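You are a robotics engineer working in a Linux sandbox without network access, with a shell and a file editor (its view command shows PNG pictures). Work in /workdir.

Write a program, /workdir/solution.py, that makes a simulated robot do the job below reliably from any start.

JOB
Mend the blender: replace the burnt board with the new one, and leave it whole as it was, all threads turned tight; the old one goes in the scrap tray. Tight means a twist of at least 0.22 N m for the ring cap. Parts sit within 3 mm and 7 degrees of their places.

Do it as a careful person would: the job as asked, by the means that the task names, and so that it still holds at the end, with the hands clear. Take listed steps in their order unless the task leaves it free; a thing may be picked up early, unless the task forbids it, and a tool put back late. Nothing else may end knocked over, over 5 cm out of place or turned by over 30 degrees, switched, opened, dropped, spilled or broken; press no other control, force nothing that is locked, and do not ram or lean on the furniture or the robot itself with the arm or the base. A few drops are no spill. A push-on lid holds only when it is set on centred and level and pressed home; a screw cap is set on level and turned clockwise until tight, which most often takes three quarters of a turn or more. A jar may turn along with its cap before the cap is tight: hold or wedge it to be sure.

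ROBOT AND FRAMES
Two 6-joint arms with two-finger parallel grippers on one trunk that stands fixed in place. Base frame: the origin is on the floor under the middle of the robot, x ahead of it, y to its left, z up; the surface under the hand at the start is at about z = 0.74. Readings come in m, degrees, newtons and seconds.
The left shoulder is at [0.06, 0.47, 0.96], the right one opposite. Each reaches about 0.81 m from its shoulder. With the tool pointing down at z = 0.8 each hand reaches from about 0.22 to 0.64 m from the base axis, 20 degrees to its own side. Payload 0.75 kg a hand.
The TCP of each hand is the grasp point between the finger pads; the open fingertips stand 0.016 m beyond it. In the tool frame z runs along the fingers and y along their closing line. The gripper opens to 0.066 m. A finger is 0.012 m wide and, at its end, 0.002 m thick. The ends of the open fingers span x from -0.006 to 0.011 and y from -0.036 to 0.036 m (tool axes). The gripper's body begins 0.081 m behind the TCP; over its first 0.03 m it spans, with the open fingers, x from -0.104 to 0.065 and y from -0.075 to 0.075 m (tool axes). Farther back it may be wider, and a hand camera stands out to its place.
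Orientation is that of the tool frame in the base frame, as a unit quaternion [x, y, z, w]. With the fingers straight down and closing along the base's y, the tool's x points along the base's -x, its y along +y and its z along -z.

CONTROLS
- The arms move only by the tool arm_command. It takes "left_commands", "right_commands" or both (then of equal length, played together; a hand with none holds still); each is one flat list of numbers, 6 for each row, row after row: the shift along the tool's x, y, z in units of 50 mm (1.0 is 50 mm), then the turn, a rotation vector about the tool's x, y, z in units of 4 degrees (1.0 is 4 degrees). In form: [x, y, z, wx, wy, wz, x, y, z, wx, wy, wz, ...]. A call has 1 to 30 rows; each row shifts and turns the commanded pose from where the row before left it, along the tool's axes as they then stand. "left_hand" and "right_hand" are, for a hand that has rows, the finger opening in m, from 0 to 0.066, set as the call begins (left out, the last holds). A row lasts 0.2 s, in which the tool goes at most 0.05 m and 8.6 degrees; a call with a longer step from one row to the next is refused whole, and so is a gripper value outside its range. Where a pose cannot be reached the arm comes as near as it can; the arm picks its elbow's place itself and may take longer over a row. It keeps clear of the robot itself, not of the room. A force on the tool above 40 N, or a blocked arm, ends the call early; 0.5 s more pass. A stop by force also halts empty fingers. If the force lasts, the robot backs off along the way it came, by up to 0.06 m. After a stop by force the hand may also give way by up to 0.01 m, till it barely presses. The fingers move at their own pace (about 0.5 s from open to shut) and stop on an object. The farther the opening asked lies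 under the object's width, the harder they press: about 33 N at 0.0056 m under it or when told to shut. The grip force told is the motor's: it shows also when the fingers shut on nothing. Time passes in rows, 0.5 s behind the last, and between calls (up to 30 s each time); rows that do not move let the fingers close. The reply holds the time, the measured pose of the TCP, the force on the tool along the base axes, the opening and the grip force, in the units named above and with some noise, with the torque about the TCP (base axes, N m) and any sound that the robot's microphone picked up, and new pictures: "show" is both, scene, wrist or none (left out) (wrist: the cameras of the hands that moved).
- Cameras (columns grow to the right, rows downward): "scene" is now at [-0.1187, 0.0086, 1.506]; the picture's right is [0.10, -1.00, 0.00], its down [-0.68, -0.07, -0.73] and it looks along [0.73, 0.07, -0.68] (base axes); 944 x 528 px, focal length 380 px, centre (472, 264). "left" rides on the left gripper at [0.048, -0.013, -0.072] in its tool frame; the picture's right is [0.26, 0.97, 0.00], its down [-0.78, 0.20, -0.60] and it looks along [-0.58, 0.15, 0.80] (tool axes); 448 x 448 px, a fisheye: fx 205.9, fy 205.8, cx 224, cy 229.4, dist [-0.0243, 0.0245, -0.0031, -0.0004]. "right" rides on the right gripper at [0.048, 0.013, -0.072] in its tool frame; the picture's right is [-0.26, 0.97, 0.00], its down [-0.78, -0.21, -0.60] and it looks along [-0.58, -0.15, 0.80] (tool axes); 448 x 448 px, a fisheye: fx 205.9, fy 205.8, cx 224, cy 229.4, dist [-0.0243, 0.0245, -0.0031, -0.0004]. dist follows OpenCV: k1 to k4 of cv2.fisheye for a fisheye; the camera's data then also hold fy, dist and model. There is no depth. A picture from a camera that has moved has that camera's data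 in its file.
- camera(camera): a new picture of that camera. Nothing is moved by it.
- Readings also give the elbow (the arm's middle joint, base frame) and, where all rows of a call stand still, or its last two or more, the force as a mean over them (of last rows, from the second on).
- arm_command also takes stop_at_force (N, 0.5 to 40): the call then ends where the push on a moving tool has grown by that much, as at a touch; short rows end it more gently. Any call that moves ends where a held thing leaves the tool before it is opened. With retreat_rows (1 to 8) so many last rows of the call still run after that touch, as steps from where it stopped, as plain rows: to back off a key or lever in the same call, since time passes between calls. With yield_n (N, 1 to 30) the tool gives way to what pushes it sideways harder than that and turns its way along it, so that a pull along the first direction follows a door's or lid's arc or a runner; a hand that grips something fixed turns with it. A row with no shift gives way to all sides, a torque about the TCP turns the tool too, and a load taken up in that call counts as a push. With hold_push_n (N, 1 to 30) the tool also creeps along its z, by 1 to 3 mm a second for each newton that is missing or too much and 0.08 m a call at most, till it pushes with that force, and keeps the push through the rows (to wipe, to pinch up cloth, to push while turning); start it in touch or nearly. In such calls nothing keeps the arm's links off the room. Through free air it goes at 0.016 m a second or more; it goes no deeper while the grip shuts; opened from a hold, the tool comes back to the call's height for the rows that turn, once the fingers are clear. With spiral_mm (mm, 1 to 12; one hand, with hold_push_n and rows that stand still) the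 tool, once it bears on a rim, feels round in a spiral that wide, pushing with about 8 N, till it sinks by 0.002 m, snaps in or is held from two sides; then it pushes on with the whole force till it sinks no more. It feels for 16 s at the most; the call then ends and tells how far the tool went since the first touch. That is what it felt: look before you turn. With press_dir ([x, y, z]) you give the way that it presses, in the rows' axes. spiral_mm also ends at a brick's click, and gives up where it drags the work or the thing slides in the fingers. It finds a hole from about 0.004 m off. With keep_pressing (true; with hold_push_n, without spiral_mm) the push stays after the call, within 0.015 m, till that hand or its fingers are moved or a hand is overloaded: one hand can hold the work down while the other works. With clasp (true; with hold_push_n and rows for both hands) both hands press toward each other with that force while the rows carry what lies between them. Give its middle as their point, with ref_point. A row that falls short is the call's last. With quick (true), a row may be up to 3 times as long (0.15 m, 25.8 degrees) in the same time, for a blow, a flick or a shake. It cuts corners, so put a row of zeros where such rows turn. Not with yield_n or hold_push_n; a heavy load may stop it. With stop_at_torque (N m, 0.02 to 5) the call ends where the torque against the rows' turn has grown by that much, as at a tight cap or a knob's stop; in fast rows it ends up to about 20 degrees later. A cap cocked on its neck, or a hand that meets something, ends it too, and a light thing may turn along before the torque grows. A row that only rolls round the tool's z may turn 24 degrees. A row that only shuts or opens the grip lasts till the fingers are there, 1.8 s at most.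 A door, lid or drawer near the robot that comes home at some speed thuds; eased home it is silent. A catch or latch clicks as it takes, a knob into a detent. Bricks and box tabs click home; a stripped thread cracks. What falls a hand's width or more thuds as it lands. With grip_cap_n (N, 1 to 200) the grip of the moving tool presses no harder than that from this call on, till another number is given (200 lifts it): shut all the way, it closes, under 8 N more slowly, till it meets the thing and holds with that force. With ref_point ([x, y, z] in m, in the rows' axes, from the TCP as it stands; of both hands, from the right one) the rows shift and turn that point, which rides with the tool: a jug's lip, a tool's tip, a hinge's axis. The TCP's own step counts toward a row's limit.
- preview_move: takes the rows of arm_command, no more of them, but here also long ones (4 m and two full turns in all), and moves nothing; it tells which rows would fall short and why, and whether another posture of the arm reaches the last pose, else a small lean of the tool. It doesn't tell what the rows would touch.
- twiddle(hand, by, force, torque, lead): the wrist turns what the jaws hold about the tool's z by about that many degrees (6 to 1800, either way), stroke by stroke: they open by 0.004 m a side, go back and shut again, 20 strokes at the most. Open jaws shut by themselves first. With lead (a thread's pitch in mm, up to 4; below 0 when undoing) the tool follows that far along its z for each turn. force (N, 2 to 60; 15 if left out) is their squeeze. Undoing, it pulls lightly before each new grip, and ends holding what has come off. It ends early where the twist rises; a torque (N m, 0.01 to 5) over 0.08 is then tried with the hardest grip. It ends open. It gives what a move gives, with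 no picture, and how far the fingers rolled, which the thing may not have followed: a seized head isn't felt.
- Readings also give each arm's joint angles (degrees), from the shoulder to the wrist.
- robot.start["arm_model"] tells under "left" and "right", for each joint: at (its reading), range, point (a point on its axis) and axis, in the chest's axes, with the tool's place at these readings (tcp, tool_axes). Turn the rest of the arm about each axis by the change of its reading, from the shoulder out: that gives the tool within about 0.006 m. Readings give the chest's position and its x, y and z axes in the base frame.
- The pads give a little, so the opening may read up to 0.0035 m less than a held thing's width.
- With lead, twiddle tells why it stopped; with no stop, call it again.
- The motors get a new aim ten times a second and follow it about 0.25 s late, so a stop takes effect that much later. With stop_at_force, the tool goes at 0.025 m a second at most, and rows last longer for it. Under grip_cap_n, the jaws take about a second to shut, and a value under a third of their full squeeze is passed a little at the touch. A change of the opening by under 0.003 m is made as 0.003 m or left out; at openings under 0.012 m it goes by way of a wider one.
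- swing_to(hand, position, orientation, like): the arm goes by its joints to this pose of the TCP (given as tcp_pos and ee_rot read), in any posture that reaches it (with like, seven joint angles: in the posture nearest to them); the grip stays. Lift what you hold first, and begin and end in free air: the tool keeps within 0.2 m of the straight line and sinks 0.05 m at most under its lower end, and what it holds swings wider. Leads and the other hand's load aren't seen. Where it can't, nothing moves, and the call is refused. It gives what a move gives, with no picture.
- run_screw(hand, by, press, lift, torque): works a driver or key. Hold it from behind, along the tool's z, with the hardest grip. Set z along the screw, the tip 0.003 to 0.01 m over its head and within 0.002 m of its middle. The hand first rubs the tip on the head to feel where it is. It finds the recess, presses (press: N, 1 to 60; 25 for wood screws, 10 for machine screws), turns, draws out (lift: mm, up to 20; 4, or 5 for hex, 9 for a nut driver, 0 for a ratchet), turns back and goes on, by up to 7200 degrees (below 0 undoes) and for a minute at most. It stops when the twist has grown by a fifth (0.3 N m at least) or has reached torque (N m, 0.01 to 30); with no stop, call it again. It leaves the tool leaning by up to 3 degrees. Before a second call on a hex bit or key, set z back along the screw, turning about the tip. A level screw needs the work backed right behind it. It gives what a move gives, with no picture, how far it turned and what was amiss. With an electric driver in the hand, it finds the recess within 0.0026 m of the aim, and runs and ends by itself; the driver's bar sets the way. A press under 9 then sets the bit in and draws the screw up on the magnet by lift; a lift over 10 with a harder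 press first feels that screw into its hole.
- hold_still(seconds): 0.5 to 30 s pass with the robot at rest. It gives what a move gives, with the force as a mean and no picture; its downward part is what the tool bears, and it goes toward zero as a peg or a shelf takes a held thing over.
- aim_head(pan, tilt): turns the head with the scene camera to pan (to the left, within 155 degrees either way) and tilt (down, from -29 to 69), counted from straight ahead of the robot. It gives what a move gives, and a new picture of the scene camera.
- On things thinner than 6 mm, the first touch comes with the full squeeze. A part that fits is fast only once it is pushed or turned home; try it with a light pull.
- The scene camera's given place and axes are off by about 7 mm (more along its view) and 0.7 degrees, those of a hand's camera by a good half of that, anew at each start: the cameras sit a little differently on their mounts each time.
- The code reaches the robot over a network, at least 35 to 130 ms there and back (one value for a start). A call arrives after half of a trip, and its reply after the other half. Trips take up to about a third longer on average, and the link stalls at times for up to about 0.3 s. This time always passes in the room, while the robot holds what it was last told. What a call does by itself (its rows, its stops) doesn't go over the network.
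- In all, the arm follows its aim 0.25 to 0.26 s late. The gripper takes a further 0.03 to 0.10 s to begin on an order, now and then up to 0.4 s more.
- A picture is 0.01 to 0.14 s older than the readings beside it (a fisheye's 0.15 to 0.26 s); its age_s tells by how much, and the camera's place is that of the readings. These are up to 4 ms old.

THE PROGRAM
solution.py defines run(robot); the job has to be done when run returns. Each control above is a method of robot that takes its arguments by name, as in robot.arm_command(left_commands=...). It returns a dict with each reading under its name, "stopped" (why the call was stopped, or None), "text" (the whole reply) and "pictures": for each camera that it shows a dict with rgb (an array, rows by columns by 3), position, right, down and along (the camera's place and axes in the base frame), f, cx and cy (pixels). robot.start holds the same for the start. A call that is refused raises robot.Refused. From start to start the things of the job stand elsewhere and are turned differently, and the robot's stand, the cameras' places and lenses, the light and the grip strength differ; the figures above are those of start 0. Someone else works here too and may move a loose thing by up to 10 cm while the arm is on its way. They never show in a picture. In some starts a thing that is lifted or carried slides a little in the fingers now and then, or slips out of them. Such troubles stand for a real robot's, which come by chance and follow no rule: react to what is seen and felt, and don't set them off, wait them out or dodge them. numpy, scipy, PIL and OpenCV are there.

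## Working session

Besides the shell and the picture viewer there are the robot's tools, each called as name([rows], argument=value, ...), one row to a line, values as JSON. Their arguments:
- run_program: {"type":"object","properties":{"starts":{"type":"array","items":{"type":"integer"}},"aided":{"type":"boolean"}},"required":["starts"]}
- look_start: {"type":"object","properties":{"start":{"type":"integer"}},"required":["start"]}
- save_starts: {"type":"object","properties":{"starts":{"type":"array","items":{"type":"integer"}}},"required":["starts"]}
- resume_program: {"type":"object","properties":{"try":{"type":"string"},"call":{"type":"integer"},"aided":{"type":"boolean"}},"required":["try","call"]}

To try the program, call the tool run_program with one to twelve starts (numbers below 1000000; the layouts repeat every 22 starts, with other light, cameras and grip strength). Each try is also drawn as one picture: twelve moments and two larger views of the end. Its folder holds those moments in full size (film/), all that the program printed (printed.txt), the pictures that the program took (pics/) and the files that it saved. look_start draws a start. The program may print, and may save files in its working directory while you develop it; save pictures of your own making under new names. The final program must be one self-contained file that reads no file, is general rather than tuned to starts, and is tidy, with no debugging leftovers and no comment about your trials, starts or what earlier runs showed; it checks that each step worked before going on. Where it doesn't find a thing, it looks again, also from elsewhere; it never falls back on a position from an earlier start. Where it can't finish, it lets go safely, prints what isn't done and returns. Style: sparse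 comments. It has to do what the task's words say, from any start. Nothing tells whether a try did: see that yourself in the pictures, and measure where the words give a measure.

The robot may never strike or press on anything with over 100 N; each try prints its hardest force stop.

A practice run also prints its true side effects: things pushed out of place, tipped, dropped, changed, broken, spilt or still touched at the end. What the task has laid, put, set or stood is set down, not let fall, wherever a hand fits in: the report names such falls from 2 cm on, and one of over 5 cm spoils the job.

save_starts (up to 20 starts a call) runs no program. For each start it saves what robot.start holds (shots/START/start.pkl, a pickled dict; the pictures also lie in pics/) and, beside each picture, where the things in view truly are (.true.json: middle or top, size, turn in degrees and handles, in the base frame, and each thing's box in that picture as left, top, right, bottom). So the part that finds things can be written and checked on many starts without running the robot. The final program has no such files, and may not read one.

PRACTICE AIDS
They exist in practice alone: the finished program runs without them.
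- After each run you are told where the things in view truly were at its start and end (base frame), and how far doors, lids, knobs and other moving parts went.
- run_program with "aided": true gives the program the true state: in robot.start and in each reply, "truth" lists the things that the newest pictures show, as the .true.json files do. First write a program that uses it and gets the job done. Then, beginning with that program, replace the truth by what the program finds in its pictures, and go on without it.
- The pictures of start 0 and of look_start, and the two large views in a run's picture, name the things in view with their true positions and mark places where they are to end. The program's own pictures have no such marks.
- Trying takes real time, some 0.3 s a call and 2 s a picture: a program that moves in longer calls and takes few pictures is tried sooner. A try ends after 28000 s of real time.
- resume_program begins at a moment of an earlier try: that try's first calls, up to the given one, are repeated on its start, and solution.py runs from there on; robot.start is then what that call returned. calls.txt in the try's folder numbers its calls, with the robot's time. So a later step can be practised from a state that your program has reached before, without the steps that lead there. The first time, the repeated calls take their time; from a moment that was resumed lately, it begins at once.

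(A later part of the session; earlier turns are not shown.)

```bash
cd /workdir; cat src/60_job.py
```

```text
PITCH, THREAD = 0.00125, 0.004
STROKE = LOW, HIGH = -60, 60


def lying(spot, yaw, back_up):
    """The pose of a board on the table; on its parts it lies a little aslant."""
    if back_up:
        return at_height(spot, TABLE + 0.0072), about(EZ, yaw) @ about(EY, 4)
    return at_height(spot, TABLE + 0.0008), about(EZ, yaw) @ OVERTURNED


def flat_grasp(back_up, yaw, lean, roll):
    """A grasp on a lying board, by its edges or its ends, with the fingertips just clear of the table."""
    axes, by_ends = leaning(yaw, lean, roll), yaw % 180 != 0
    sink = -((FINGER - PAD) @ axes[2]).min()
    if back_up:
        return np.array([0 if by_ends else -0.011, 0, sink - (0.004 if by_ends else 0.0055)]), axes
    return np.array([0 if by_ends else -0.016, 0, -sink]), OVERTURNED @ axes


def span(grasp):
    return 0.052 if abs(grasp[1][0, 1]) > 0.7 else 0.03


class Job(Bench):
    """The steps of the repair. Each can be begun anew after a mishap."""

    def __init__(self, robot):
        super().__init__(robot)
        self.burnt.seated, self.facing, self.holding, self.seats = True, 0, False, {}

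    def can_take(self, arm, thing, p, R, grasp):
        pose = hand(p, R, grasp)
        return self.fits(arm, [pose, raised(pose, 0.045)], min(span(grasp) + 0.018, OPEN), self.obstacles(thing))

    def flat_grasps(self, arm, board, p, R):
        for lean, yaw, roll in product((0, 15, 25, 35, 43), (0, 180, 90, 270), (0, 180)):
            grasp = flat_grasp(R[2, 2] > 0, yaw, lean, roll)
            if self.can_take(arm, board, p, R, grasp):
                yield grasp

    def laying(self, arm, board, grasp, taker, useful):
        """A place and turn in which a hand can lay a board down so that it is of use to the hand that takes it next."""
        near = self.nest.p + ([-0.1, 0.3, 0] if arm is taker is self.left else [-0.12, -0.1, 0])
        for spot in self.spots(near, 0.06, board)[:60]:
            yaws = np.arange(0, 360, 20)
            for yaw in yaws[abs(wrap(yaws - self.left.outward(spot) + 90)).argsort()]:
                p, R = lying(spot, yaw, grasp[1][2, 2] < 0)
                if self.can_take(arm, board, p, R, grasp) and useful(p, R):
                    return p, R
        return None

    def in_block(self, yaw):
        """The pose of a board that stands in the block with its bare back toward the yaw, counted from the block's."""
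        return self.block.p + EZ * 0.015, self.block.R @ about(EZ, yaw) @ UPRIGHT

    def in_slot(self):
        return self.body.p + self.body.R @ [-0.006, 0, 0.026], self.body.R @ UPRIGHT

    def standing_plan(self, p, R):
        """A slanting grasp on the lying new board with which it can be stood in the block, and the way it then faces."""
        for lean, yaw in product((39, 34, 29), (180, 0)):
            grasp = flat_grasp(R[2, 2] > 0, 0, lean, 180)
            if self.can_take(self.left, self.board, p, R, grasp):
                poses = [raised(hand(*self.in_block(yaw), grasp), height) for height in (0, 0.03)]
                if self.fits(self.left, poses, 0.046, self.obstacles(self.board)):
                    return grasp, yaw
        return None

    def scrapping_plan(self, p, R):
        """A grasp on the lying burnt board with which the right hand can lay it in the tray, and its pose there."""
        right, tray = self.right, self.tray
        for grasp in self.flat_grasps(right, self.burnt, p, R):
            for yaw in np.arange(0, 360, 15):
                place = raised(lying(tray.p, right.outward(tray.p) + yaw, R[2, 2] > 0), 0.004)
                if self.can_take(right, self.burnt, *place, grasp):
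                    return grasp, place
        return None

    def top_grasp(self, p, R):
        """A grasp from above on the standing board with which it goes into the blender."""
        for roll, lean in product((180, 0), (0, 6, 12, 18, 24, -8, -16)):
            grasp = np.array([-0.019, 0, -0.001]), UPRIGHT.T @ leaning(0, lean, roll)
            poses = [hand(*place, grasp) for place in ((p, R), self.in_slot())]
            if all(self.left.reaches(pose, raised(pose, 0.025)) for pose in poses):
                return grasp
        return None

    def round_grasp(self, p, depth, height, turns=()):
        """A grasp with which the left arm can lift and turn a round part: upright, but leaning to keep the elbow bent."""
        left, other, options = self.left, self.right.bulk(), []
        for lean, swing in product(range(0, 44, 4), (0, -25, -50) if self.holding else [0]):
            grasp = -EZ * depth, leaning(swing, lean)
            poses = [hand(p + EZ * h, self.radial(p, a), grasp) for h, a in [(0, 0), (height, 0), *product([THREAD], turns)]]
            if self.fits(left, poses, 0.056, other, 0.002):
                options.append((lean - swing / 10 - min(50, *[np.degrees(left.solve(*pose)[2]) for pose in poses]), grasp))
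        if not options:
            raise Trouble("the blender is out of the left arm's reach")
        return min(options, key=lambda option: option[0])[1]

    def radial(self, p, turned=0):
        return about(EZ, self.left.outward(p) + turned)

    def seat(self, thing, place, tip, rim, aim=None, tries=12):
        """Lowers a thing past the rim of its seat, which it meets that far above it; where it bears on that, tries beside."""
        arm = thing.arm
        for k in range(tries):
            p, R = place()
            pose = hand(p + heading(137.5 * k) * 0.0006 * k**0.5, R, thing.grasp)
            arm.settle(*raised(pose, rim + 0.006), 0.0015, thing.in_tool(tip))
            height = arm.lower(*pose, -0.008, thing.in_tool(tip), guided=rim)
            if height < min(0.004, 0.6 * rim):
                return
            if aim and abs(height - rim) < 0.004:
                aim.p = aim.p + EZ * (height - rim) / 2
            arm.line(*raised(pose, rim + 0.012), 0.004)
            shot = self.check_hold(thing)
            if aim:
                self.glance(shot, aim)
        raise Trouble(f"the {thing.name} does not go into its place")

    def move_over(self, board, viewer, taker, plan):
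        """Lays a board, with whichever hand gets at it, where there is a plan for it."""
        for arm in self.arms:
            if next(self.flat_grasps(arm, board, board.p, board.R), None):
                if arm is not viewer:
                    viewer = self.find(board, arm)
                for grasp in self.flat_grasps(arm, board, board.p, board.R):
                    place = self.laying(arm, board, grasp, taker, plan)
                    if place:
                        self.take(arm, board, grasp, span(grasp))
                        self.lift(board, EZ * 0.03)
                        return self.put(board, *place)
        raise Trouble(f"neither hand can get at the {board.name}")

    def take_up(self, board, viewer, arm, plan):
        """Picks a lying board up by a plan, moving it first if there is none; returns the rest of the plan."""
        if not plan(board.p, board.R):
            self.move_over(board, viewer, arm, plan)
            viewer = None
        if viewer is not arm:
            self.find(board, arm)
        if not plan(board.p, board.R):
            raise Trouble(f"the {board.name} does not lie well")
        grasp, rest = plan(board.p, board.R)
        self.take(arm, board, grasp, span(grasp))
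        self.lift(board, EZ * 0.04)
        return rest

    def stand(self):
        """Stands the held new board in the block."""
        board, left = self.board, self.left
        self.travel(left, raised(hand(*self.in_block(self.facing), board.grasp), 0.04))
        for height in (0.035, 0.024):
            left.settle(*raised(hand(*self.in_block(self.facing), board.grasp), height), 0.003)
            self.glance(self.check_hold(board), self.block)
        self.seat(board, lambda: self.in_block(self.facing), EX * 0.026, 0.011, self.block)
        self.let_go(board, *self.in_block(self.facing))

    def stand_board(self):
        """Stands the new board in the block, contacts down, so that it can be taken from above."""
        self.find(self.block, self.left)
        self.facing = self.take_up(self.board, self.find(self.board), self.left, self.standing_plan)
        self.stand()

    def holding_pose(self, foot):
        """Where the right hand grips the blender from the side, as deep, low and level as it reaches."""
        right, azimuth = self.right, self.right.outward(foot)
        for short, height, lean in product((-0.005, -0.001, 0.003, 0.005), (0.075, 0.09, 0.108), (90, 86, 82)):
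            R = leaning(azimuth, lean)
            p = foot + EZ * height - R @ PAD - heading(azimuth) * short
            q = right.solve(p, R)
            if q is not None and q[1] < LIMITS[1, 1] - 0.01 and q[4] < -0.18:
                return p, R
        return None

    def hold_body(self):
        """The right hand holds the body down in its nest, if it reaches that far."""
        right, foot, azimuth = self.right, self.nest.p, self.right.outward(self.nest.p)
        back, outline = -heading(azimuth), np.vstack([NEST, placed(SEAM, 0, self.nest.R.T @ about(EZ, azimuth))])
        pose = self.holding_pose(foot + back * 0.012)
        if not pose:
            return
        self.travel(right, (pose[0] + back * 0.058, pose[1]))
        right.grip(OPEN)
        right.settle(pose[0] + back * 0.043, pose[1], 0.002)
        shot, spread = right.look(), [0.006, 0.006, 0.004, 0.3, 0.3, 2]
        support, foot, _ = max((refine(outline, [shot], foot + shift, self.nest.R, spread, (10, 6, 3, 2, 2))
                                for shift in np.vstack([np.eye(3), -np.eye(3)]) * 0.006), key=lambda fit: fit[0])
        pose = self.holding_pose(foot)
        if pose and support > 0.35:
            right.settle(pose[0] + back * 0.025, pose[1], 0.0015)
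            right.line(*pose, 0.005)
            right.relax()
            self.holding = 0.052 < right.grip(0) < 0.06
            right.relax()
        if not self.holding:
            self.release_body()

    def release_body(self):
        self.right.grip(OPEN)
        self.holding = False
        self.right.withdraw()
        self.retire(self.right)

    def sight(self, part):
        """Finds a round part and tells whether it is on the blender; the first time, notes how it sits there."""
        self.find(part, self.left)
        if part not in self.seats:
            self.seats[part] = part.p, self.radial(part.p)
            part.R = self.radial(part.p)
        part.R, part.seated = about(EZ, bearing(part.R[:, 0])), part.p[2] > BODY_TOP
        return part.seated

    def sits(self, part):
        """Whether a part is seen on the blender, and no higher than it was."""
        seated = self.sight(part)
        log('sits', part.name, mm(part.p - self.seats[part][0]))
        return seated and part.p[2] < self.seats[part][0][2] + 0.0018

    def pull_off(self, part, aside=0.0):
        """Lifts a part a little and, if the shell is seen to stay behind, right off; tells whether it came."""
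        left = self.left
        before, (p, R) = left.look(), left.pose()
        for shift in (aside, aside + EZ * 0.013, EZ * 0.013):
            short = -left.line(p + shift, R, 0.002)[2]
        after, facing = left.look(), about(EZ, bearing(part.p - before.camera()[0]))
        wall = np.array([circle(0.025, -depth, LIGHT, 120)[45:76, :3] for depth in np.arange(0.013, 0.06, 0.002)]) @ facing.T + part.p
        stayed, followed = [abs(after.sample(shot.project(wall)) - before.sample(before.project(wall))).mean() for shot in (after, before)]
        log('pull', stayed, followed, short)
        if short > 0.006 or followed < 0.8 * stayed:
            left.line(p, R, 0.003)
            return False
        self.lift(part, EZ * 0.023)
        return True

    def park(self, part):
        for spot in self.spots(self.nest.p + [0.01, 0.4, 0], 0.075):
            p = at_height(spot, part.rest)
            pose = hand(p, self.radial(p), part.grasp)
            if self.fits(self.left, [pose, raised(pose, 0.06)], OPEN, self.surroundings(self.left), 0.01):
                return self.put(part, p, self.radial(p))
        raise Trouble(f"there is no room for the {part.name}")

    def remove_knob(self):
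        """Pulls the knob off; a body that is not held is wedged in its nest by a push to the side."""
        knob = self.knob
        if self.sight(knob):
            self.retire(self.left)
            self.hold_body()
            self.take(self.left, knob, self.round_grasp(knob.p, 0.004, 0.04), 0.038)
            if not self.pull_off(knob, knob.R[:, 1] * (0 if self.holding else 0.017)):
                raise Trouble("the knob does not come off")
            self.park(knob)
            self.release_body()

    def wind(self, grasp, start, end):
        """Turns the hand about the ring cap's axis."""
        angles = np.linspace(start, end, int(abs(end - start) / 6) + 2)[1:]
        self.left.track(self.left.plan([hand(self.ring.p, self.radial(self.ring.p, a), grasp) for a in angles]))

    def regrip(self, grasp, start, end):
        left, ring = self.left, self.ring
        left.relax()
        left.grip(OPEN)
        self.wind(grasp, start, end)
        left.resync()
        left.settle(*hand(ring.p, self.radial(ring.p, end), grasp), 0.0015)
        left.relax()
        left.grip(0)
        if not ring.gripped():
            raise Trouble("the fingers have lost the ring cap")

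    def take_ring(self):
        ring = self.ring
        ring.R, grasp = self.radial(ring.p), self.round_grasp(self.seats[ring][0], 0.005, 0.04, STROKE)
        self.take(self.left, ring, grasp, 0.052)
        return grasp

    def remove_ring(self):
        ring = self.ring
        if not self.sight(ring):
            return
        grasp, at = self.take_ring(), 0
        risen, top = ring.p[2] - self.seats[ring][0][2], self.seats[ring][0][2] + THREAD
        undone = 360 * max(risen - 0.001, 0) / PITCH
        while undone < 2500:
            self.wind(grasp, at, HIGH)
            ring.p, undone = at_height(ring.p, min(ring.p[2] + PITCH * (HIGH - at) / 360, top)), undone + HIGH - at
            at = 0 if undone > 1250 and at else LOW
            self.regrip(grasp, HIGH, at)
            if at == 0:
                ring.attach(self.left)
                if self.pull_off(ring):
                    return self.park(ring)
                self.regrip(grasp, 0, 0)
        raise Trouble("the ring cap does not come off")

    def take_shell(self):
        shell = self.shell
        self.take(self.left, shell, self.round_grasp(self.seats[shell][0], 0.012, 0.115), 0.053)
        self.lift(shell, EZ * 0.012, 0.002)
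        self.lift(shell, EZ * 0.1)

    def remove_shell(self):
        if self.sight(self.shell):
            self.take_shell()
            self.park(self.shell)

    def remove_burnt(self):
        """Draws the burnt board out of its slot and lays it down for the right hand."""
        burnt, body, left = self.burnt, self.body, self.left
        if not burnt.seated:
            return
        self.find(body, left)
        burnt.p, burnt.R = self.in_slot()
        grasp = np.array([-0.014, 0, -0.002]), UPRIGHT.T @ leaning(0, 55)
        place = self.laying(left, burnt, grasp, self.right, self.scrapping_plan)
        if not place:
            raise Trouble("there is no room to hand the burnt board over")
        self.take(left, burnt, grasp, 0.03, body)
        self.lift(burnt, EZ * 0.02, 0.003)
        self.lift(burnt, body.R @ [-0.04, 0, 0.01])
        self.put(burnt, *place)

    def scrapped(self):
        return (abs((self.burnt.p - self.tray.p) @ self.tray.R)[:2] < [0.05, 0.07]).all()

    def scrap_burnt(self):
        burnt, tray, right = self.burnt, self.tray, self.right
        self.find(tray, right)
        viewer = self.find(burnt)
        if not self.scrapped():
            self.put(burnt, *self.take_up(burnt, viewer, right, self.scrapping_plan), tray)
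            self.find(burnt, right)
        if not self.scrapped():
            raise Trouble("the burnt board is not in the tray")

    def find_standing_board(self):
        self.find(self.block, self.left)
        self.facing += 180 * (self.in_block(self.facing)[1][:, 2] @ self.board.R[:, 2] < 0)
        self.board.p, self.board.R = self.in_block(self.facing)

    def draw_block(self):
        """Draws the block, by the board in it, just near enough for a grasp from above."""
        board, block, left = self.board, self.block, self.left
        toward = unit((SHOULDER["left"] - board.p) * FLAT)
        way = next(toward * (by + 0.009) for by in np.arange(0, 0.2, 0.004) if self.top_grasp(board.p + toward * by, board.R))
        self.take(left, board, board.grasp, 0.03, block)
        left.line(left.pose()[0] + way + EZ * 0.002, left.pose()[1], 0.003)
        block.p = block.p + way
        self.let_go(board, *self.in_block(self.facing))
        self.find_standing_board()

    def fit_board(self):
        board, body, left = self.board, self.body, self.left
        if not board.seated:
            self.stand_board()
        self.find(body, left)
        self.find_standing_board()
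        if not self.top_grasp(board.p, board.R):
            self.draw_block()
        grasp = self.top_grasp(board.p, board.R)
        if not grasp:
            raise Trouble("the board block is too far away")
        self.take(left, board, grasp, 0.03, self.block)
        self.lift(board, EZ * 0.035, 0.004)
        self.check_hold(board)
        p, R = raised(hand(*self.in_slot(), board.grasp), 0.025)
        self.travel(left, (p - body.R[:, 0] * 0.045, R))
        left.line(p - body.R[:, 0] * 0.006, R, 0.008)
        self.glance(self.check_hold(board), body)
        self.seat(board, self.in_slot, EX * 0.026, 0.011, body)
        self.let_go(board, *self.in_slot())
        left.look()

    def bring(self, part, p, R, height):
        self.travel(self.left, raised(hand(p, R, part.grasp), height))
        self.left.settle(*raised(hand(p, R, part.grasp), height - 0.005), 0.002)
        self.check_hold(part)

    def place_on(self, part, below):
        """The pose that a part had on the blender, over the axis of the one below it."""
        p, R = self.seats[part]
        return at_height(below.p, p[2]), R

    def fit_shell(self):
        shell, left, foot = self.shell, self.left, -EZ * 0.075
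        p, R = self.place_on(shell, self.body)
        if self.sits(shell):
            return
        self.take_shell()
        self.bring(shell, p, R, 0.113)
        if left.lower(*hand(p, R, shell.grasp), 0.022, shell.in_tool(foot), 0.007) > 0.03:
            raise Trouble("the shell does not go over the board")
        self.check_hold(shell)
        self.seat(shell, lambda: (p, R), foot, 0.006, tries=6)
        self.let_go(shell, p, R)
        if not self.sits(shell):
            raise Trouble("the shell does not sit right")

    def set_ring(self):
        ring = self.ring
        p, R = raised(self.place_on(ring, self.shell), THREAD)
        self.take_ring()
        self.lift(ring, EZ * 0.04)
        self.bring(ring, p, R, 0.038)
        self.seat(ring, lambda: (p, R), -EZ * 0.012, 0.018)
        self.let_go(ring, p, R)
        if not self.sight(ring):
            raise Trouble("the ring cap is not on the blender")

    def tighten(self):
        """Screws the ring cap down stroke by stroke until it resists."""
        ring, left, grasp, at, twists = self.ring, self.left, self.take_ring(), 0, []
        for _ in range(16):
            stops = np.linspace(at, LOW, 5)
            for start, end in zip(stops, stops[1:]):
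                self.wind(grasp, start, end)
                twists.append(-left.read("wrist_torque") @ left.pose()[1][:, 2])
                if twists[-1] > 0.36 or len(twists) > 2 and min(twists[-3:]) > 0.27:
                    return self.let_go(ring, ring.p, ring.R)
            ring.p = at_height(ring.p, max(ring.p[2] - PITCH * (at - LOW) / 360, self.seats[ring][0][2]))
            self.regrip(grasp, LOW, HIGH)
            at = HIGH
        raise Trouble("the ring cap does not get tight")

    def fit_ring(self):
        if not self.sight(self.ring):
            self.set_ring()
        self.tighten()
        if not self.sits(self.ring):
            raise Trouble("the ring cap does not go all the way down")

    def set_knob(self):
        knob = self.knob
        p, R = self.place_on(knob, self.ring)
        self.take(self.left, knob, self.round_grasp(p, 0.004, 0.04), 0.038)
        self.lift(knob, EZ * 0.04)
        self.bring(knob, p, R, 0.033)
        self.seat(knob, lambda: (p, R), -EZ * 0.013, 0.009)
        self.let_go(knob, p, R)
        if not self.sight(knob):
            raise Trouble("the knob is not on the blender")

    def fit_knob(self):
        """Sets the knob on and presses it with the fingertips until it snaps home."""
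        knob, left = self.knob, self.left
        left.heard = ""
        if not self.sight(knob):
            self.set_knob()
        p, R = self.place_on(knob, knob)
        pose = hand(p, R, self.round_grasp(p, -0.005, 0.04))
        self.travel(left, raised(pose, 0.03))
        left.grip(0.012)
        left.settle(*raised(pose, 0.012), 0.002)
        for depth in np.arange(0, 0.0145, 0.002):
            if "snap" not in left.heard and left.read("wrist_force")[2] < 30:
                left.line(*raised(pose, -depth), 0.002)
        left.withdraw()
        if not self.sits(knob):
            raise Trouble("the knob does not snap home")

    def rest(self):
        self.retire(*self.arms)

    def recover(self):
        """Gets both hands empty and into free air."""
        for arm in self.arms:
            thing = self.held(arm)
            if thing and not thing.seated and not thing.gripped():
                thing.follow()
                above = thing in self.seats and norm((thing.p - self.seats[thing][0])[:2]) < 0.02
                thing.p = self.seats[thing][0] if above else at_height(thing.p, thing.rest)
            if thing and (thing.seated or not thing.gripped()):
                thing.arm = None
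            if not self.held(arm):
                arm.relax()
                arm.grip(min(arm.read("grip_width") + 0.016, OPEN))
            arm.withdraw()
        self.holding = False
        for thing in filter(None, map(self.held, self.arms)):
            if thing in self.seats:
                self.park(thing)
            elif place := self.laying(thing.arm, thing, thing.grasp, thing.arm, lambda p, R: True):
                self.put(thing, *place)
            else:
                self.stand()

    def persist(self, step):
        """Tries a step several times; tells whether it was done."""
        for attempt in range(5):
            try:
                if attempt:
                    self.recover()
                step()
                return True
            except Exception as trouble:
                print(f"{step.__name__}: {trouble}")
                log(traceback.format_exc())
        return False

    def steps(self):
        return [self.survey, self.stand_board, self.remove_knob, self.remove_ring, self.remove_shell, self.remove_burnt,
                self.scrap_burnt, self.fit_board, self.fit_shell, self.fit_ring, self.fit_knob, self.rest]
```

```bash
cd /workdir; cat src/40_calib.py; cat dev/core.py dev/ed.py dev/lg.sh dev/ov2.py
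```

```text
def finger_outline(width):
    """The edges of the fingertips that a hand camera sees, in tool axes."""
    a, b, dark = np.array([0.0086, width / 2, 0.0163]), np.array([-0.0013, width / 2, 0.0163]), [0.5, -1, 0]
    inner, outer, c = np.array([-0.345, 0.093, -1]), np.array([0.203, 0.436, -1]), a + EY * 0.0016
    one = np.vstack([edge(a - EX * 0.0012, b + EX * 0.0012, dark, 6), edge(b + inner * 0.002, b + inner * 0.03, dark, 9),
                     edge(c + outer * 0.022, c + outer * 0.002, dark, 9)])
    return np.vstack([one, one * [1, -1, 1, -1, 1, -1, 1, 1, 1]])


def find_fingers(arm, shots):
    """Shifts the hand camera to where the fingers appear as they do in the pictures."""
    shifts = lattice(*[np.arange(-0.014, 0.0141, step) for step in (0.001, 0.001, 0.002)])
    score = np.zeros(len(shifts))
    for shot in shots[:8]:
        outline = finger_outline(shot.width)
        _, normal = trace(lambda P: shot.pixels((P - arm.eye[0]) @ arm.eye[1]), outline)
        uv = shot.pixels((outline[:, :3] - arm.eye[0] - shifts[:, None]) @ arm.eye[1])
        dark = cv2.GaussianBlur(shot.image @ np.float32(outline[0, 6:]), (0, 0), 1.2)
        score += np.tanh((shot.sample(uv + 2 * normal, dark) - shot.sample(uv - 2 * normal, dark)) / 20).mean(1)
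    arm.eye = arm.eye[0] + shifts[score.argmax()], arm.eye[1]
    for shot in shots:
        shot.cover_hand()


def matched_rays(shots):
    """Features seen in two pictures: the pictures' numbers and the rays in camera axes."""
    sift, found, pairs, rays = cv2.SIFT_create(contrastThreshold=0.012, nOctaveLayers=4), [], [], []
    for shot in shots:
        keys, marks = sift.detectAndCompute(cv2.cvtColor(shot.lens["rgb"], cv2.COLOR_RGB2GRAY), shot.mask)
        found.append((np.array([key.pt for key in keys]) - 0.25, np.sqrt(marks / marks.sum(1, keepdims=True))))
    for i, j in combinations(range(len(shots)), 2):
        alike = found[i][1] @ found[j][1].T
        other, (second, best) = alike.argmax(1), np.partition(alike, -2, axis=1)[:, -2:].T
        good = (alike.argmax(0)[other] == np.arange(len(other))) & (1 - best < 0.6 * (1 - second))
        good &= norm(found[i][0] - found[j][0][other]) > 6
        if good.sum() >= 6:
            pairs += [(i, j)] * good.sum()
            rays.append(np.stack([shots[i].rays(found[i][0][good]), shots[j].rays(found[j][0][other[good]])], 1))
    if len(pairs) < 200:
        raise Trouble("the hand camera sees too little to calibrate the arm")
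    return np.array(pairs), np.vstack(rays)


def calibrate(arm, shots):
    """Fits joint offsets and camera mount so that the pictures agree; returns points seen in them."""
    find_fingers(arm, shots)
    pairs, rays = matched_rays(shots)
    outlines = [finger_outline(shot.width) for shot in shots]
    eye, spread = arm.eye, np.r_[0.012, 0.012, 0.07, 0.07, 0.07, [0.003] * 3, [0.008] * 3, 0.3, 0.01]

    def crossings():
        """By how many pixels matched rays miss each other, where they meet, and whether that is well defined."""
        c, C = map(np.array, zip(*[shot.camera() for shot in shots]))
        c, w = c[pairs], np.einsum("nkij,nkj->nki", C[pairs], rays)
        across, normal = np.cross((c[:, 1] - c[:, 0])[:, None], w), np.cross(w[:, 0], w[:, 1])
        depth = (across[:, ::-1] * normal[:, None]).sum(2) / norm(normal)[:, None]**2
        return ((across[:, 0] * w[:, 1]).sum(1) / norm(norm(across)) * shots[0].lens["f"],
                (c + w * depth[..., None]).mean(1), (norm(normal) > 0.25) & (depth.min(1) > 0.05) & (depth.max(1) < 0.6))

    def in_hand(points):
        return shots[0].pixels((points - arm.eye[0]) @ arm.eye[1])

    def misfit(x):
        arm.offset[1:], arm.eye, arm.shift[2] = x[:5], (eye[0] + x[5:8], turn(x[8:11]) @ eye[1]), x[12]
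        gaps, cloud, _ = crossings()
        return np.r_[gaps, (cloud[on_table, 2] - TABLE) / 0.003, ((in_hand(points) - seen) * normals).sum(1) + x[11],
                     0.5 * x / spread]

    x, on_table = np.r_[arm.offset[1:], np.zeros(7), arm.shift[2]], []
    for scale, band in ((6, 0), (2, 0.025), (1, 0.008), (0.6, 0.005), (0.5, 0)):
        rows = []
        for shot, outline in zip(shots, outlines):
            uv, normal = trace(in_hand, outline)
            uv, strength = nearest_edges(shot, uv, normal, outline[:, 6:], min(scale + 1.5, 4))
            rows.append(np.hstack([outline[:, :3], uv, normal])[strength > 8])
        points, seen, normals = np.hsplit(np.vstack(rows), [3, 5])
        x = least_squares(misfit, x, loss="cauchy", f_scale=scale, x_scale=spread, max_nfev=25).x
        agree = abs(misfit(x)[:len(pairs)]) < 3 * scale
        pairs, rays = pairs[agree], rays[agree]
        _, cloud, sure = crossings()
        on_table = np.flatnonzero(sure & (abs(cloud[:, 2] - TABLE) < band))
        on_table = on_table[np.unique((cloud[on_table, :2] / 0.025).round(), axis=0, return_index=True)[1]]
    if len(pairs) < 250:
        raise Trouble(f"the {arm.side} arm could not be calibrated")
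    return cloud[sure]


import os,glob,pickle,sys,time,traceback,functools
for f in sorted(glob.glob('/workdir/src/*.py')): exec(compile(open(f).read(),f,'exec'))
np.set_printoptions(precision=4, suppress=True, linewidth=200)
VERB=[0];COUNT=[0];TAG=[''];LOG=[None];DEPTH=[0];JOB=[None]
def log(*a):
    if LOG[0]: print('  '*DEPTH[0]+' '.join(str(x) for x in a),file=LOG[0],flush=True)
def mm(v): return '('+' '.join('%.1f'%(x*1e3) for x in np.ravel(v))+')'
def ang(R): return '[yaw %.1f z %s]'%(bearing(R[:,0]) if abs(R[2,0])<.7 else bearing(R[:,2]),np.degrees(np.arcsin(R[2].clip(-1,1))).round(1))
TRUE={'knob':'top knob','shell':'handle shell','open body':'blender body','blender':'blender body'}
def truth(r,name):
    for t in r.get('truth') or []:
        if t['name']==TRUE.get(name,name) and 'centre' in t: return t
def tr(thing):
    t=truth(JOB[0].left.readings,thing.name)
    return '' if not t else 'TRUE %s yaw %s tilt %s z %s'%(t['centre'],t['yaw'],t['tilt'],t['foot_top_z'])
def say(thing): return thing.name+(' ?' if thing.p is None else ' '+mm(thing.p)+ang(thing.R))+' '+tr(thing)
def dump(shot,readings,tag):
    a=shot.arm;j=JOB[0]
    d=dict(pic=shot.lens,cam=a.side if a else 'scene',tag=tag,truth=readings.get('truth'),read={k:v for k,v in readings.items() if k not in('pictures','text','truth')},cal=a and (a.offset.copy(),a.shift.copy(),a.eye),
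           things=j and {t.name:(t.p,t.R,t.grasp if t.arm else None) for t in j.things})
    pickle.dump(d,open(f'p{COUNT[0]:03d}_{d["cam"]}_{tag}.pkl','wb'));shot.name=COUNT[0];COUNT[0]+=1
_look=Arm.look
def look(self):
    s=_look(self);f=sys._getframe(1)
    while f.f_code.co_name in('wrapper','look'): f=f.f_back
    t=f.f_locals.get('thing') or f.f_locals.get('part');dump(s,self.readings,f.f_code.co_name.strip('<>').replace('_','')+('-'+t.name.split()[0] if t else ''));log('pic',s.name);return s
Arm.look=look
def traced(cls,name,before=None,after=None):
    g=getattr(cls,name)
    def wrapper(self,*a,**k):
        if before: log(name,before(self,*a,**k))
        DEPTH[0]+=bool(before)
        try: r=g(self,*a,**k)
        finally: DEPTH[0]-=bool(before)
        if after: log(name,'->',after(self,r,*a,**k))
        return r
    wrapper.__name__=name;setattr(cls,name,wrapper)
def instrument():
    F=lambda s:'F %s Tz %.2f'%(s.read('wrist_force'),s.read('wrist_torque')[2])
    traced(Arm,'line',after=lambda s,r,p,*a,**k:s.side[0]+' '+mm(p)+' err '+mm(r)+' '+F(s)+(' lag %s'%(np.degrees(s.joints()-s.command).round(2)) if VERB[0] else ''))
    traced(Arm,'lower',lambda s,p,*a,**k:mm(p),lambda s,r,*a,**k:mm(r))
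    traced(Arm,'grip',after=lambda s,r,*a,**k:'%s %s %.4f %sN'%(s.side[0],a,r,s.read('grip_force')))
    traced(Arm,'travel',after=lambda s,r,p,*a,**k:s.side[0]+' '+mm(p)+' err '+mm(s.pose()[0]-p)+' q '+str(np.degrees(s.joints()).round()))
    traced(Job,'wind',after=lambda s,r,g,a,b,**k:'%d %d off %s '%(a,b,mm(s.left.pose()[0]+s.left.pose()[1]@PAD-s.ring.p-g[0]))+F(s.left)+' T6 %.2f'%(s.left.read('wrist_torque')@s.left.pose()[1][:,2])+' lag6 %.1f w %.4f'%(np.degrees(s.left.joints()-s.left.command)[5],s.left.read('grip_width')))
    for n in 'inspect glance take close_on'.split():
        if hasattr(Job,n): traced(Job,n,lambda s,a,t,*x,**k:say(t),lambda s,r,a,t,*x,**k:'%s %s'%(r,say(t)))
    for n in 'find check_hold put seat pull_off let_go'.split():
        if hasattr(Job,n): traced(Job,n,lambda s,t,*x,**k:t.name+(' grasp '+mm(t.grasp[0]) if t.arm else ''),lambda s,r,t,*x,**k:'%s %s'%('' if isinstance(r,Shot) else r,say(t))+(' grasp '+mm(t.grasp[0]) if t.arm else ''))
    for n in('refine','search','calibrate'):
        def w(*a,_g=globals()[n],_n=n,**k):
            r=_g(*a,**k)
            if _n=='refine': log('refine %.2f'%r[0],'moved',mm(r[1]-a[2]),np.degrees(rotvec(a[3].T@r[2])).round(1))
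            elif _n=='search': log('search',[('%.2f'%x[0],mm(x[1]),round(bearing(x[2][:,0]))) for x in r])
            else: log('calibrate',np.degrees(a[0].offset).round(1),mm(a[0].shift),mm(a[0].eye[0]),len(r))
            return r
        globals()[n]=w
class Proxy:
    def __init__(s,robot,n=0): s.robot,s.n,s.start,s.Refused=robot,n,robot.start,robot.Refused
    def __getattr__(s,k):
        def f(**kw):
            try: r=getattr(s.robot,k)(**kw);s.n+=1
            except s.Refused as e: s.n+=1;log('!! refused',k,str(e)[:200]);raise
            for l in r['text'].splitlines():
                if l.split(':')[0] not in r or l.startswith('heard'): log('!!',l[:300])
            if r.get('stopped'): log('!! stopped',r['stopped'])
            return r
        return f
def checkpoint(job,robot,name):
    keep=job.close_ups;job.close_ups=[]
    for a in job.arms: a.robot=None
    r=job.left.readings;pics=r.pop('pictures',None)
    pickle.dump((robot.n,job),open(f'ck_{name}.pkl','wb'));log('== CHECKPOINT',name,'call',robot.n,'t',r['t'],'real %.0f'%(time.time()-T0),'cpu %.0f'%time.process_time())
    job.close_ups=keep;r['pictures']=pics
    for a in job.arms: a.robot=robot
T0=time.time()
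def develop(robot,resume=None,until=None,extra=None):
    LOG[0]=open('log.txt','w');instrument();robot=Proxy(robot);first=None
    if robot.start['t']>1 and not resume:
        best=[]
        for f in glob.glob('/workdir/runs/*/log.txt'):
            for l in open(f):
                if 'CHECKPOINT' in l: w=l.split();best.append((abs(float(w[6])-robot.start['t']),f.split('/')[-2],w[2]))
        def gap(b):
            r=pickle.load(open('/workdir/runs/%s/ck_%s.pkl'%b[1:],'rb'))[1].left.readings
            return b[0]*.001+sum(norm(np.subtract(r[k],robot.start[k])) for k in('left_tcp_pos','right_tcp_pos'))
        resume=min(sorted(best)[:6],key=gap)[1:];print('resuming',resume)
    if resume:
        robot.n,job=pickle.load(open('/workdir/runs/%s/ck_%s.pkl'%resume,'rb'));first=resume[1];job.left.readings.update(robot.start)
        for a in job.arms: a.robot=robot
        fresh=Job.__new__(Job);fresh.__dict__.update(job.__dict__);job.shapes() if hasattr(job,'shapes') else 0
    else: job=Job(robot)
    JOB[0]=job;steps=job.steps();names=[s.__name__ for s in steps]
    try:
        for step in steps[names.index(first) if first else 0:]:
            checkpoint(job,robot,step.__name__)
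            if step.__name__==until: break
            if not job.persist(step): raise Trouble('given up')
        if extra: extra(job,robot)
        print('DONE',job.left.readings['t'],robot.n,COUNT[0])
    except Exception as e:
        log(traceback.format_exc());print('FAILED in',step.__name__,repr(e)[:200]);job.left.look()
def loadshots(pats,arms=None,cal=False):
    """shots from saved pictures; arms are shared per side"""
    arms={} if arms is None else arms;out=[]
    for pat in [pats] if isinstance(pats,str) else pats:
        for f in sorted(glob.glob(pat)):
            d=pickle.load(open(f,'rb'));h=d['cam'];a=None
            if h!='scene':
                r=dict(d['read'],pictures={h:d['pic']})
                if h not in arms: arms[h]=Arm(None,r,h)
                a=arms[h];a.readings=r
                if cal: a.offset,a.shift,a.eye=d['cal']
            s=Shot(d['pic'],a);s.truth=d['truth'];s.name=f;s.things=d.get('things');out.append(s)
    return out
def rect(shot,p,R,w,h,step=.0001):
    G=np.stack(np.meshgrid(np.arange(-w/2,w/2,step),np.arange(h/2,-h/2,-step),[0]),-1)[:,:,0]
    im=cv2.remap(shot.lens['rgb'][...,::-1].copy(),np.float32(shot.project(G@R.T+p)),None,cv2.INTER_CUBIC)
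    for k in np.arange(-int(w/.01),int(w/.01)+1)*.005:
        X=int((k+w/2)/step);cv2.line(im,(X,0),(X,8),(0,255,255));cv2.putText(im,'%d'%round(k*1e3),(X-8,20),0,.35,(0,255,255))
    for k in np.arange(-int(h/.01),int(h/.01)+1)*.005:
        Y=int((h/2-k)/step);cv2.line(im,(0,Y),(8,Y),(0,255,255));cv2.putText(im,'%d'%round(k*1e3),(10,Y+4),0,.35,(0,255,255))
    return im
def over(shot,outline,p,R,size=120,px=400,text=''):
    uv=shot.project(placed(outline,p,R)[:,:3]);c=np.median(uv,0);size=max(size,int(np.ptp(uv,axis=0).max()*1.25));size=min(size,440);sc=px/size
    M=np.array([[sc,0,px/2-sc*c[0]],[0,sc,px/2-sc*c[1]]]);im=cv2.warpAffine(shot.lens['rgb'][...,::-1].copy(),M,(px,px),flags=cv2.INTER_CUBIC)
    for u,ok in zip(uv@M[:,:2].T+M[:,2],shot.shows(uv)): cv2.circle(im,tuple(np.int32(np.clip(u,-999,999)*16)),20,(255,0,255) if ok else (255,255,0),-1,cv2.LINE_AA,4)
    cv2.putText(im,text,(3,14),0,.45,(0,255,255));return im
def sub(f,a,b,n=1):
    s=open(f).read(); assert s.count(a)>=1,(f,a); open(f,'w').write(s.replace(a,b) if n==0 else s.replace(a,b,n))
def swap(f,a,b,new):
    s=open(f).read();i=s.index(a);j=s.index(b,i+1) if b else len(s);open(f,'w').write(s[:i]+new+s[j:])
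G='src/10_geom.py';A='src/20_arm.py';S='src/30_sight.py';T='src/35_things.py';C='src/40_calib.py';B='src/50_bench.py';J='src/60_job.py'
#!/bin/bash
# lg.sh run from [to]: log between checkpoints
awk -v a="CHECKPOINT $2" -v b="CHECKPOINT ${3:-zzz}" 'index($0,a){p=1} index($0,b){if(p){print;exit}} p' /workdir/runs/$1/log.txt | grep -v "^  File\|^    [~^ ]*[~^]$\|try: r=g" | cut -c1-${W:-190}
import sys;sys.path.insert(0,'/workdir/dev')
from core import *
# ov2.py run  n:thing[+thing] ...
BOARD=np.vstack([NEW_EDGES,CONTACTS]);BURNT=np.vstack([BURNT_EDGES,CONTACTS])
O={'new':('new board',BOARD),'block':('board block',BLOCK),'knob':('knob',KNOB),'ring':('ring cap',RING),'shell':('shell',SHELL),'body':('open body',BODY),'burnt':('burnt board',BURNT),'tray':('scrap tray',TRAY),'nest':('blender',WHOLE)}
ims=[];px=int(os.environ.get('PX',450))
for a in sys.argv[2:]:
    n,ts=a.split(':');s=loadshots('/workdir/runs/%s/p%03d_*.pkl'%(sys.argv[1],int(n)),cal=True)[0]
    if ts=='': ims.append(cv2.resize(s.lens['rgb'][...,::-1],(px,px),interpolation=cv2.INTER_CUBIC));continue
    out=[]
    for t in ts.split('+'):
        name,ol=O[t];p,R,g=s.things[name]
        if g is not None:
            tp,tR=s.arm.pose(s.q);R=tR@g[1].T;p=tp+tR@PAD-R@g[0]
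        out.append(placed(ol if (s.camera()[0]-p)@R[:,2]>0 else ol*MIRRORED,p,R))
    ims.append(over(s,np.vstack(out),np.zeros(3),np.eye(3),px=px,text=a))
c=int(os.environ.get('C',4))
while len(ims)%c and len(ims)>c: ims.append(ims[0]*0)
cv2.imwrite('/tmp/a.png',np.vstack([np.hstack(ims[i:i+c]) for i in range(0,len(ims),c)]))
```

```bash
cd /workdir; ls runs | tail -12; ls runs/055_start2; ls runs/055_start2/pics | tail -40; python dev/ov2.py 055_start2 26:new 27:new 28:new
```

```text
052_start6
052_start9
053_start9
054_start0
055_start1
055_start12
055_start17
055_start2
055_start3
055_start4
055_start7
055_start9
calls.txt
ck_stand_board.pkl
ck_survey.pkl
film
film.png
log.txt
p000_left_lookaround.pkl
p001_left_lookaround.pkl
p002_left_lookaround.pkl
p003_left_lookaround.pkl
p004_left_lookaround.pkl
p005_left_lookaround.pkl
p006_left_lookaround.pkl
p007_left_lookaround.pkl
p008_left_lookaround.pkl
p009_left_lookaround.pkl
p010_left_lookaround.pkl
p011_left_lookaround.pkl
p012_right_lookaround.pkl
p013_right_lookaround.pkl
p014_right_lookaround.pkl
p015_right_lookaround.pkl
p016_right_lookaround.pkl
p017_right_lookaround.pkl
p018_right_lookaround.pkl
p019_right_lookaround.pkl
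p020_right_lookaround.pkl
p021_right_lookaround.pkl
p022_right_lookaround.pkl
p023_right_lookaround.pkl
p024_left_inspect-board.pkl
p025_left_inspect-board.pkl
p026_left_inspect-new.pkl
p027_left_inspect-new.pkl
p028_left_take-new.pkl
p029_left_checkhold-new.pkl
p030_left_checkhold-new.pkl
p031_left_checkhold-new.pkl
p032_left_checkhold-new.pkl
p033_left_checkhold-new.pkl
p034_left_develop.pkl
pics
printed.txt
solution.py
091_right.json
091_right.png
097_right.json
097_right.png
102_right.json
102_right.png
107_right.json
107_right.png
113_right.json
113_right.png
117_right.json
117_right.png
122_right.json
122_right.png
127_right.json
127_right.png
133_right.json
133_right.png
140_left.json
140_left.png
144_left.json
144_left.png
150_left.json
150_left.png
155_left.json
155_left.png
162_left.json
162_left.png
180_left.json
180_left.png
194_left.json
194_left.png
207_left.json
207_left.png
220_left.json
220_left.png
234_left.json
234_left.png
238_left.json
238_left.png
```

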